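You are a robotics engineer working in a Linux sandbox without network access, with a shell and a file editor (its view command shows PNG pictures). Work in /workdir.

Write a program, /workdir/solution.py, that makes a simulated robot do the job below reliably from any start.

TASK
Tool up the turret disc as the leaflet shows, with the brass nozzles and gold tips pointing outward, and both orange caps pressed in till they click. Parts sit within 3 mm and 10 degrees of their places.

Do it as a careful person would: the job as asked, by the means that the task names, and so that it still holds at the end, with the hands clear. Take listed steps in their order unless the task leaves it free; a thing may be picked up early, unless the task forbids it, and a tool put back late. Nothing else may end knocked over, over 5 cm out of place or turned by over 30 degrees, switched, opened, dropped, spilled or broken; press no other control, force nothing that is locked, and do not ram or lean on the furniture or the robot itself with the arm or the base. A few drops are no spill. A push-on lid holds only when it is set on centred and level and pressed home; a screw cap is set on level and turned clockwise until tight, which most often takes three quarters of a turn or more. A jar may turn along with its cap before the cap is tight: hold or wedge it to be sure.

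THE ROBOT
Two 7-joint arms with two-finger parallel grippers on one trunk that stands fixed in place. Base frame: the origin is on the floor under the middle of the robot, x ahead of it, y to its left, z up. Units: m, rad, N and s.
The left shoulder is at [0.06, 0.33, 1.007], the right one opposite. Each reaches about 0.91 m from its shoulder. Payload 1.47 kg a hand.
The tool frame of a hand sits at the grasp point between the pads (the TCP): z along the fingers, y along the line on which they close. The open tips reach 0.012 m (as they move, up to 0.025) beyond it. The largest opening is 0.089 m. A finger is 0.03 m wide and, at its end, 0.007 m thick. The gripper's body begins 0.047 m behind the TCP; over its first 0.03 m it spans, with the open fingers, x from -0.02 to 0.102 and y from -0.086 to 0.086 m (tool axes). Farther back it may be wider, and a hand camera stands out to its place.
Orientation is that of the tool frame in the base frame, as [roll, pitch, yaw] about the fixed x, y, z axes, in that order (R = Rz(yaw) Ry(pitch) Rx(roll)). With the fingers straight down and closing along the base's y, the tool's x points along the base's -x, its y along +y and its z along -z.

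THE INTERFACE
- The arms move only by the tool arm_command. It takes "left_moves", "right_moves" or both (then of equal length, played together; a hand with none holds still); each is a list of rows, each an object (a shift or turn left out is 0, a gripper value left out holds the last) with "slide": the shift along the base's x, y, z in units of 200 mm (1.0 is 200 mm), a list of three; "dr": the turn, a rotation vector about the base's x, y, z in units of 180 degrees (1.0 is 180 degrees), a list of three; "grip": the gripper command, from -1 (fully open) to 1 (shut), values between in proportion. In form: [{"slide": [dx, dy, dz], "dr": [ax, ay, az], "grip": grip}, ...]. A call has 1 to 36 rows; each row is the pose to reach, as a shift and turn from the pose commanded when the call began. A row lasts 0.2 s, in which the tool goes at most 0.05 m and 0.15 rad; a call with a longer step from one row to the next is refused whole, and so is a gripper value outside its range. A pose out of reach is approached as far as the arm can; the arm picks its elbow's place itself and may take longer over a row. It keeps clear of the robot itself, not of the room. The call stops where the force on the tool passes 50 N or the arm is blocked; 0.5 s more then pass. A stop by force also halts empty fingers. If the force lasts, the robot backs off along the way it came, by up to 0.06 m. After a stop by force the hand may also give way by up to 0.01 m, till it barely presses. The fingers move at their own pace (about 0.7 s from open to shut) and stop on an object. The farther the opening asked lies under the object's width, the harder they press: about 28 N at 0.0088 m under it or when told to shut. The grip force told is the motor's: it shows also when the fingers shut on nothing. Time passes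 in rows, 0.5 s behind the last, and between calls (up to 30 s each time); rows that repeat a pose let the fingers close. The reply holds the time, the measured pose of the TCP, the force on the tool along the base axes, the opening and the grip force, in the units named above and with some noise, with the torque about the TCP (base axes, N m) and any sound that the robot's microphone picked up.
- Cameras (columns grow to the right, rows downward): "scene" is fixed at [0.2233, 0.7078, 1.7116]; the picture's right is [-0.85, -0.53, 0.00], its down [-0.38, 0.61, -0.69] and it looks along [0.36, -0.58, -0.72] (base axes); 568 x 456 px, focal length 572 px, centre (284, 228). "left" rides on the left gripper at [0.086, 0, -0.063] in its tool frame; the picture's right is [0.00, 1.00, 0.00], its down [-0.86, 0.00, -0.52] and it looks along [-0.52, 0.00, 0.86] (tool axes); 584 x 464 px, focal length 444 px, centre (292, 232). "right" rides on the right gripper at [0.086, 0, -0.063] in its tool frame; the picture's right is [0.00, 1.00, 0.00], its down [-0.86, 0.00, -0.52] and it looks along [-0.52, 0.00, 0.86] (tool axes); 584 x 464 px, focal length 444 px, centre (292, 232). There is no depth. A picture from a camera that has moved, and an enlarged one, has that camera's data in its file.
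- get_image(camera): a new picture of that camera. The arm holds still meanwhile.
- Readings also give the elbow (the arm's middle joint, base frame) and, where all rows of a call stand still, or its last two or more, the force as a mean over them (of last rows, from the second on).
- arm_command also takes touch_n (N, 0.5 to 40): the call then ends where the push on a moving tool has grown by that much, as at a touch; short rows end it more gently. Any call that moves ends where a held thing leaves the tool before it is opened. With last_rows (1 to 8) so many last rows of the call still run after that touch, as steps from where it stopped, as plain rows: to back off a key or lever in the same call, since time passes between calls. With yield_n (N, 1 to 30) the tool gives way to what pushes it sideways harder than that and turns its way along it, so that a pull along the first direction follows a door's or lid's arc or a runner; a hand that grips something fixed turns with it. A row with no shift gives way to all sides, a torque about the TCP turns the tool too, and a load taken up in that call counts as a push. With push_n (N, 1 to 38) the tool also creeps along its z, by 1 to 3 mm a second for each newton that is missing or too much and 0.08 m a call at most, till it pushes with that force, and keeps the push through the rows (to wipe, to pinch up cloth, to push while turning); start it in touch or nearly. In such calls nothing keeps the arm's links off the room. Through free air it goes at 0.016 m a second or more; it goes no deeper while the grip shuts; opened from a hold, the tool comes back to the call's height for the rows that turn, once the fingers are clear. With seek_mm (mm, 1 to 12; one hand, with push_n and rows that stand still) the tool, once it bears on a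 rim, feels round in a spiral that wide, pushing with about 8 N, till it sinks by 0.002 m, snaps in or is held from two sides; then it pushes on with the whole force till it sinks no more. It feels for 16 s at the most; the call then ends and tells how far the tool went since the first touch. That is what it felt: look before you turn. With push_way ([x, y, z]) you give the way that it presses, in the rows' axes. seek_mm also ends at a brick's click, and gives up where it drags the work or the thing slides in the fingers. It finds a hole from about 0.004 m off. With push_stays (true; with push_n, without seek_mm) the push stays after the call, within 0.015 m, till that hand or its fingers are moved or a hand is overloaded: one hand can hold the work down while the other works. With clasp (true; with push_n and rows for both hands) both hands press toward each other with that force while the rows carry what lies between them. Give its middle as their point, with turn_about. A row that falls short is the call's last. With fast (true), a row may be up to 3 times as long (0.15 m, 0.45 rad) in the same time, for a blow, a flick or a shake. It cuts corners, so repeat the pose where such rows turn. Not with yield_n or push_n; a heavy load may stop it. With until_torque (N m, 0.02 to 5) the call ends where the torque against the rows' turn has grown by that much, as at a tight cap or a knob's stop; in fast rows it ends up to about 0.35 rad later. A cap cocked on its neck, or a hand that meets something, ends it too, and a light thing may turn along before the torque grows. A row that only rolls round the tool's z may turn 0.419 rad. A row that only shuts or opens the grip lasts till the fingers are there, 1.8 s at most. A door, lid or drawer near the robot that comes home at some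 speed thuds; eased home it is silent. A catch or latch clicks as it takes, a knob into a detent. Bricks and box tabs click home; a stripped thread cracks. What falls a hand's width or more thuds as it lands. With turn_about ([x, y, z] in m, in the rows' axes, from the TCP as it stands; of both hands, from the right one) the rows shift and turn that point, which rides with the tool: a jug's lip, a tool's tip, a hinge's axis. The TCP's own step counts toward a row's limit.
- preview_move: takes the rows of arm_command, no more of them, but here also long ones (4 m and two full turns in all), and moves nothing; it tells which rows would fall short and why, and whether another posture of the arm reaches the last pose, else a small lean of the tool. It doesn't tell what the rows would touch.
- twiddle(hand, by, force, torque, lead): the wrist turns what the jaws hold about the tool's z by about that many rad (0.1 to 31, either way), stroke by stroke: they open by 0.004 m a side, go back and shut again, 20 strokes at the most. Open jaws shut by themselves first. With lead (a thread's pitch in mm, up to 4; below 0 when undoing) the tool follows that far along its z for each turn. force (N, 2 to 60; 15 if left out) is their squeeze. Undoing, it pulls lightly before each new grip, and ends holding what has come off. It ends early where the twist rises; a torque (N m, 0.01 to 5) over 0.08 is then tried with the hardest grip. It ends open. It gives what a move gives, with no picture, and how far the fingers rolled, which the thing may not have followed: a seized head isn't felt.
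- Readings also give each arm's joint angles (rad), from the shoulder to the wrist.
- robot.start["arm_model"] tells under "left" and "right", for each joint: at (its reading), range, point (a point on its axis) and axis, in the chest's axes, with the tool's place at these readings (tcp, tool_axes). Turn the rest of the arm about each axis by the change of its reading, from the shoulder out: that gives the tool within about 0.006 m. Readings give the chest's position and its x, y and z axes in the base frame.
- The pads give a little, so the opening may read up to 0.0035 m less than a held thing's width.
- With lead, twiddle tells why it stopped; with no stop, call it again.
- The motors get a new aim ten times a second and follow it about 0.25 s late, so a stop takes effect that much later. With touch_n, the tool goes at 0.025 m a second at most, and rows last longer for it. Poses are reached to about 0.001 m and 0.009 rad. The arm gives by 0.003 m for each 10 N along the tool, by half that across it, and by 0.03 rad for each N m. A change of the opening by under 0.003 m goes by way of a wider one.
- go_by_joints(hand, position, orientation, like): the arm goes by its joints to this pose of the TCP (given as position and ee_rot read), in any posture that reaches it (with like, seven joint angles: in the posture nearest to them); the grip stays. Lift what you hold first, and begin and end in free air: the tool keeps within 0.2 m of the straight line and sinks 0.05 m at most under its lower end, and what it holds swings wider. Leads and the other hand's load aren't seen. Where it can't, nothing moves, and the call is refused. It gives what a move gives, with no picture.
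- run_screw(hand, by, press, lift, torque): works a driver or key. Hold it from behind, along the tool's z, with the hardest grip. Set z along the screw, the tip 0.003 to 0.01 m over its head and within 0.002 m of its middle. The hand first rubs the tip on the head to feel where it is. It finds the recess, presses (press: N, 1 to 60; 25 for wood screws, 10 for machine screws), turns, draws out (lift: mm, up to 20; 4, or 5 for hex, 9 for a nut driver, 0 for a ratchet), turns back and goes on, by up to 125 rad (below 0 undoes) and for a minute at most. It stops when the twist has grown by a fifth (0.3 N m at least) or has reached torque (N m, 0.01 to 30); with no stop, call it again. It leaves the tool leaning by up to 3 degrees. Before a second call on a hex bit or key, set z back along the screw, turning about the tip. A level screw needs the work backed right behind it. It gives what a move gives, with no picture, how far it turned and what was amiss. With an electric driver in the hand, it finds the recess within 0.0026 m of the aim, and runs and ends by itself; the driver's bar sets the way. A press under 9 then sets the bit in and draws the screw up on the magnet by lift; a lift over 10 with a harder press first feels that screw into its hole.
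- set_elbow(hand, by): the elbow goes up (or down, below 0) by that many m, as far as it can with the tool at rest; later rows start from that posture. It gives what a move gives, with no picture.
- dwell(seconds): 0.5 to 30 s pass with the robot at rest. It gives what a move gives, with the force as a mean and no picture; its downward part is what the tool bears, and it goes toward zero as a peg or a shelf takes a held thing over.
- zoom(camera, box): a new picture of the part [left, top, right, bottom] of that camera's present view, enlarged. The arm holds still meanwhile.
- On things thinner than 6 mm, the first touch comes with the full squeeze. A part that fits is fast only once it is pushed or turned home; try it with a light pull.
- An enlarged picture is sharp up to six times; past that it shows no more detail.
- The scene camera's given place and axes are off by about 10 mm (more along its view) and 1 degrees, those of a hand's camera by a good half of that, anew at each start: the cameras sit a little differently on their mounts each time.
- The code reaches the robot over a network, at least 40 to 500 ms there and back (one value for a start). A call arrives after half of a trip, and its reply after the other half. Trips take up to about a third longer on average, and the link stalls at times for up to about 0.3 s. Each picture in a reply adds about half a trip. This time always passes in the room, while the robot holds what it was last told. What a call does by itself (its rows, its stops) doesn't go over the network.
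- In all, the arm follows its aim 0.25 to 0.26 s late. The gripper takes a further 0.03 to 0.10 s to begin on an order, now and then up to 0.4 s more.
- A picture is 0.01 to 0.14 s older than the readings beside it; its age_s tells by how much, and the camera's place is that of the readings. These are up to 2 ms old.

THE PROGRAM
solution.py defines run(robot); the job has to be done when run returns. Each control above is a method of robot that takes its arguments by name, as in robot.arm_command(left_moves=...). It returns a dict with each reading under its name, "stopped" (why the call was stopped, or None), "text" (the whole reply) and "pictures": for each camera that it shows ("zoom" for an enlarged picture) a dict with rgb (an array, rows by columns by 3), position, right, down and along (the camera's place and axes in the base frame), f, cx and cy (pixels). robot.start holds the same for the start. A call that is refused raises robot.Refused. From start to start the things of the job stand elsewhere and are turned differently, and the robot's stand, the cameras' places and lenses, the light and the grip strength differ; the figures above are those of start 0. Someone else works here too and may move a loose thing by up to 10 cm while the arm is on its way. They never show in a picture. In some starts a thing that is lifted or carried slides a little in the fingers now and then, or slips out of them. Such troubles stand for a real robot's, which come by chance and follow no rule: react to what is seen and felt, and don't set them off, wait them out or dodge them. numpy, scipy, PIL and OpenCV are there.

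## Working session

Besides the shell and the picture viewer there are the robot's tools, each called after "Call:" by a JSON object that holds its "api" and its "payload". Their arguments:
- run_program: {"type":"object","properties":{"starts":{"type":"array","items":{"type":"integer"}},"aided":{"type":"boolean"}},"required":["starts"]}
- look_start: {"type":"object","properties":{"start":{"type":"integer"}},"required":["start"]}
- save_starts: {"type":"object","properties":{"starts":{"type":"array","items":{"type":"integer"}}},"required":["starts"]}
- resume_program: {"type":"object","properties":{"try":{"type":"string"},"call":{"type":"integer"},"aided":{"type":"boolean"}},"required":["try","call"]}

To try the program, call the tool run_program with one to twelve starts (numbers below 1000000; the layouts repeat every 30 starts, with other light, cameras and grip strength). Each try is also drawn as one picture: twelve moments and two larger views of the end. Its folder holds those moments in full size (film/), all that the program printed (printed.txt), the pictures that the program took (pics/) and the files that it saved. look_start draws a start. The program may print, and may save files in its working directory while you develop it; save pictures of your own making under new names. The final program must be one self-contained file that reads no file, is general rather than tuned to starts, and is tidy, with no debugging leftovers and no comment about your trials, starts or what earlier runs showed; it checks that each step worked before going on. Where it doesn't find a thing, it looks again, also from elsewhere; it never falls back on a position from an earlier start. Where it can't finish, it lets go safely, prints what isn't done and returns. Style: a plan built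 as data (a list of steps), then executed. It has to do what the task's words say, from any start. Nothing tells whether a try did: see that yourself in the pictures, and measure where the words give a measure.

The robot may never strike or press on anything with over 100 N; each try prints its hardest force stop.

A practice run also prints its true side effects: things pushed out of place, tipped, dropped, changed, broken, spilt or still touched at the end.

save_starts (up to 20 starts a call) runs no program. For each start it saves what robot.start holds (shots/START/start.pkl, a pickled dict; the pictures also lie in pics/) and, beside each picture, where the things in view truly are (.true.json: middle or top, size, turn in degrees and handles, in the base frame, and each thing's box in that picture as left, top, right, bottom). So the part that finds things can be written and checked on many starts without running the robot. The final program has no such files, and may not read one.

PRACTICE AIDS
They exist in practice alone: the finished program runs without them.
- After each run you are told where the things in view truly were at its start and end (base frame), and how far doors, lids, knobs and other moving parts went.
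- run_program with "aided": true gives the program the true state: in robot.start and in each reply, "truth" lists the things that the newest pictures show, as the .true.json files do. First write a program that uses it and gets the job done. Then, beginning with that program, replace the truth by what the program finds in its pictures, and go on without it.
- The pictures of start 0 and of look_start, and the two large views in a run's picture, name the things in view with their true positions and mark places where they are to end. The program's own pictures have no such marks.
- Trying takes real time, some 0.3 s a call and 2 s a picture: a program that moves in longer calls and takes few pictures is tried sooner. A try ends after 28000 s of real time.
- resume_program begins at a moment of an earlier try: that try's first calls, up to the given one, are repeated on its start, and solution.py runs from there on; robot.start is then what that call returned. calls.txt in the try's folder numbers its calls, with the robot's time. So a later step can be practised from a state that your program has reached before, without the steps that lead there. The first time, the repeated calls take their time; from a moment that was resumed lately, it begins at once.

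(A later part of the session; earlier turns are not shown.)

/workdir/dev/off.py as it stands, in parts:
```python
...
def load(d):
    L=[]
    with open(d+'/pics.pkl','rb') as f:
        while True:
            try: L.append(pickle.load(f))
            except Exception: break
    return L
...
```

View /workdir/pics/lists.png

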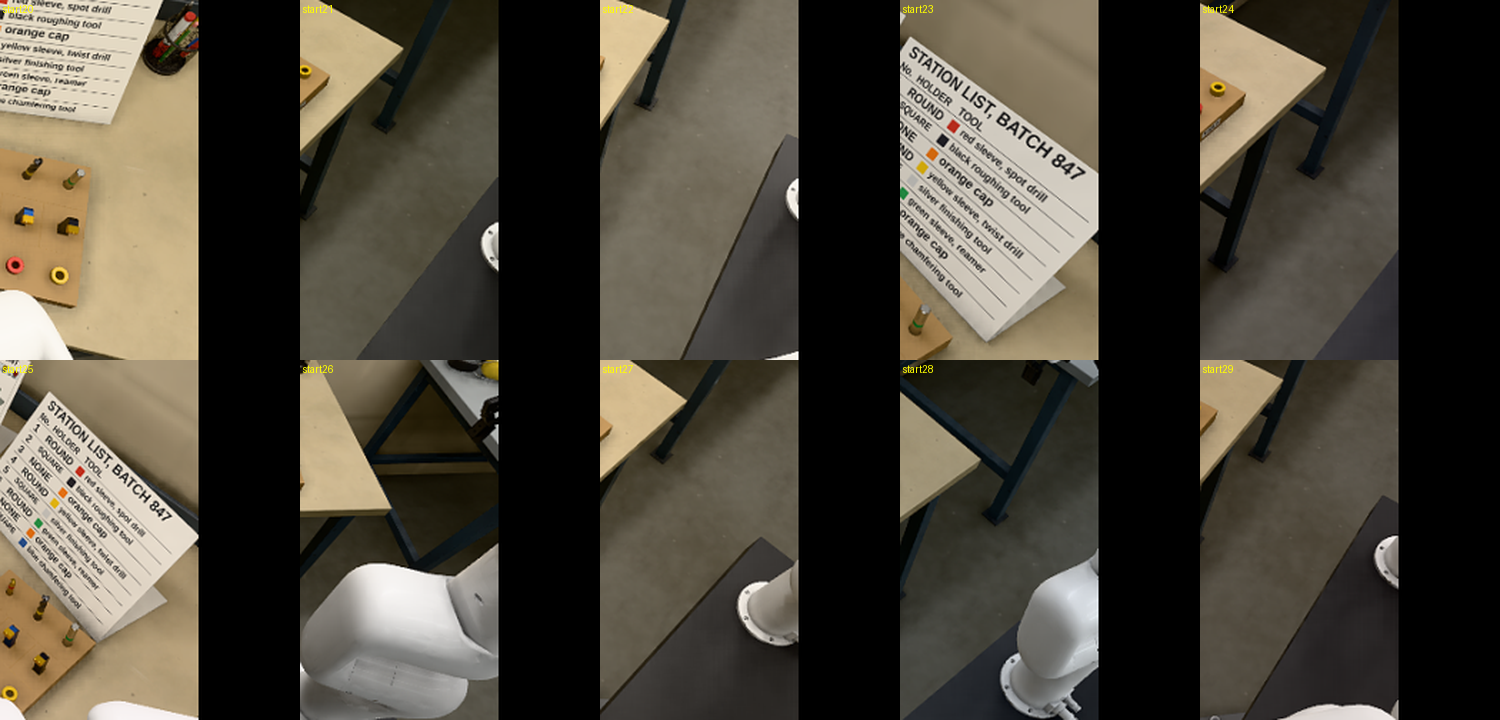

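```bash
cd /workdir; python - <<'E'
import glob,json,numpy as np
from PIL import Image, ImageDraw
P=np.array([[0.88,-0.03,0.76],[0.88,-0.36,0.76],[0.94,-0.03,0.95],[0.94,-0.36,0.95]])
M=Image.new('RGB',(1500,520))
for i,d in enumerate(sorted(glob.glob('runs/033_start2?'))):
    best=None
    for f in glob.glob(d+'/pics/*.png'):
        j=json.load(open(f[:-4]+'.json')); R=np.array([j['right'],j['down'],j['along']])
        G=np.array([P[0]+a*(P[1]-P[0])+b*(P[2]-P[0]) for a in np.linspace(0,1,8) for b in np.linspace(0,1,8)])
        q=(G-j['position'])@R.T; u=q[:,:2]/np.maximum(q[:,2:],1e-3)*j['f']+[j['cx'],j['cy']]
        ok=np.all((u>0)&(u<[2*j['cx'],2*j['cy']]),axis=1); s=ok.sum()+0.01*j['along'][0]
        if best is None or s>best[0]: best=(s,f,u[ok])
    im=Image.open(best[1]).convert('RGB'); lo,hi=best[2].min(0)-15,best[2].max(0)+15
    c=im.crop((*lo.astype(int),*hi.astype(int))).resize((300,260),Image.LANCZOS); ImageDraw.Draw(c).text((3,248),d[-7:],fill=(255,0,0))
    M.paste(c,((i%5)*300,(i//5)*260))
M.save('pics/lists2.png')
E
```

```text
(no output)
```

View /workdir/pics/lists2.png

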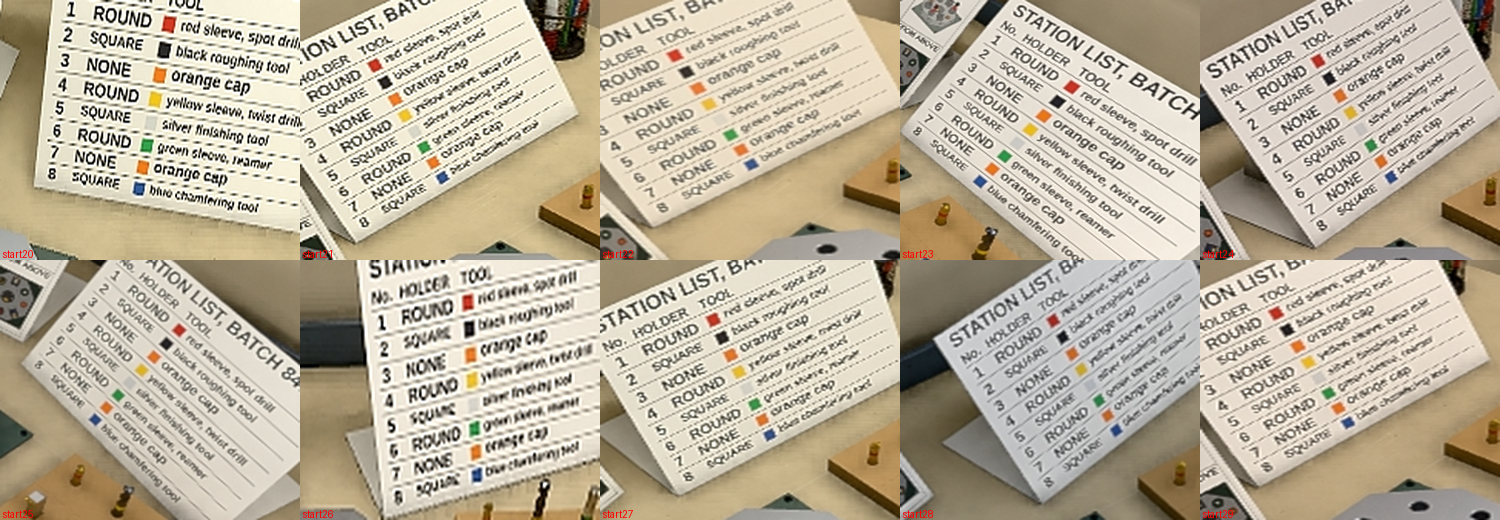

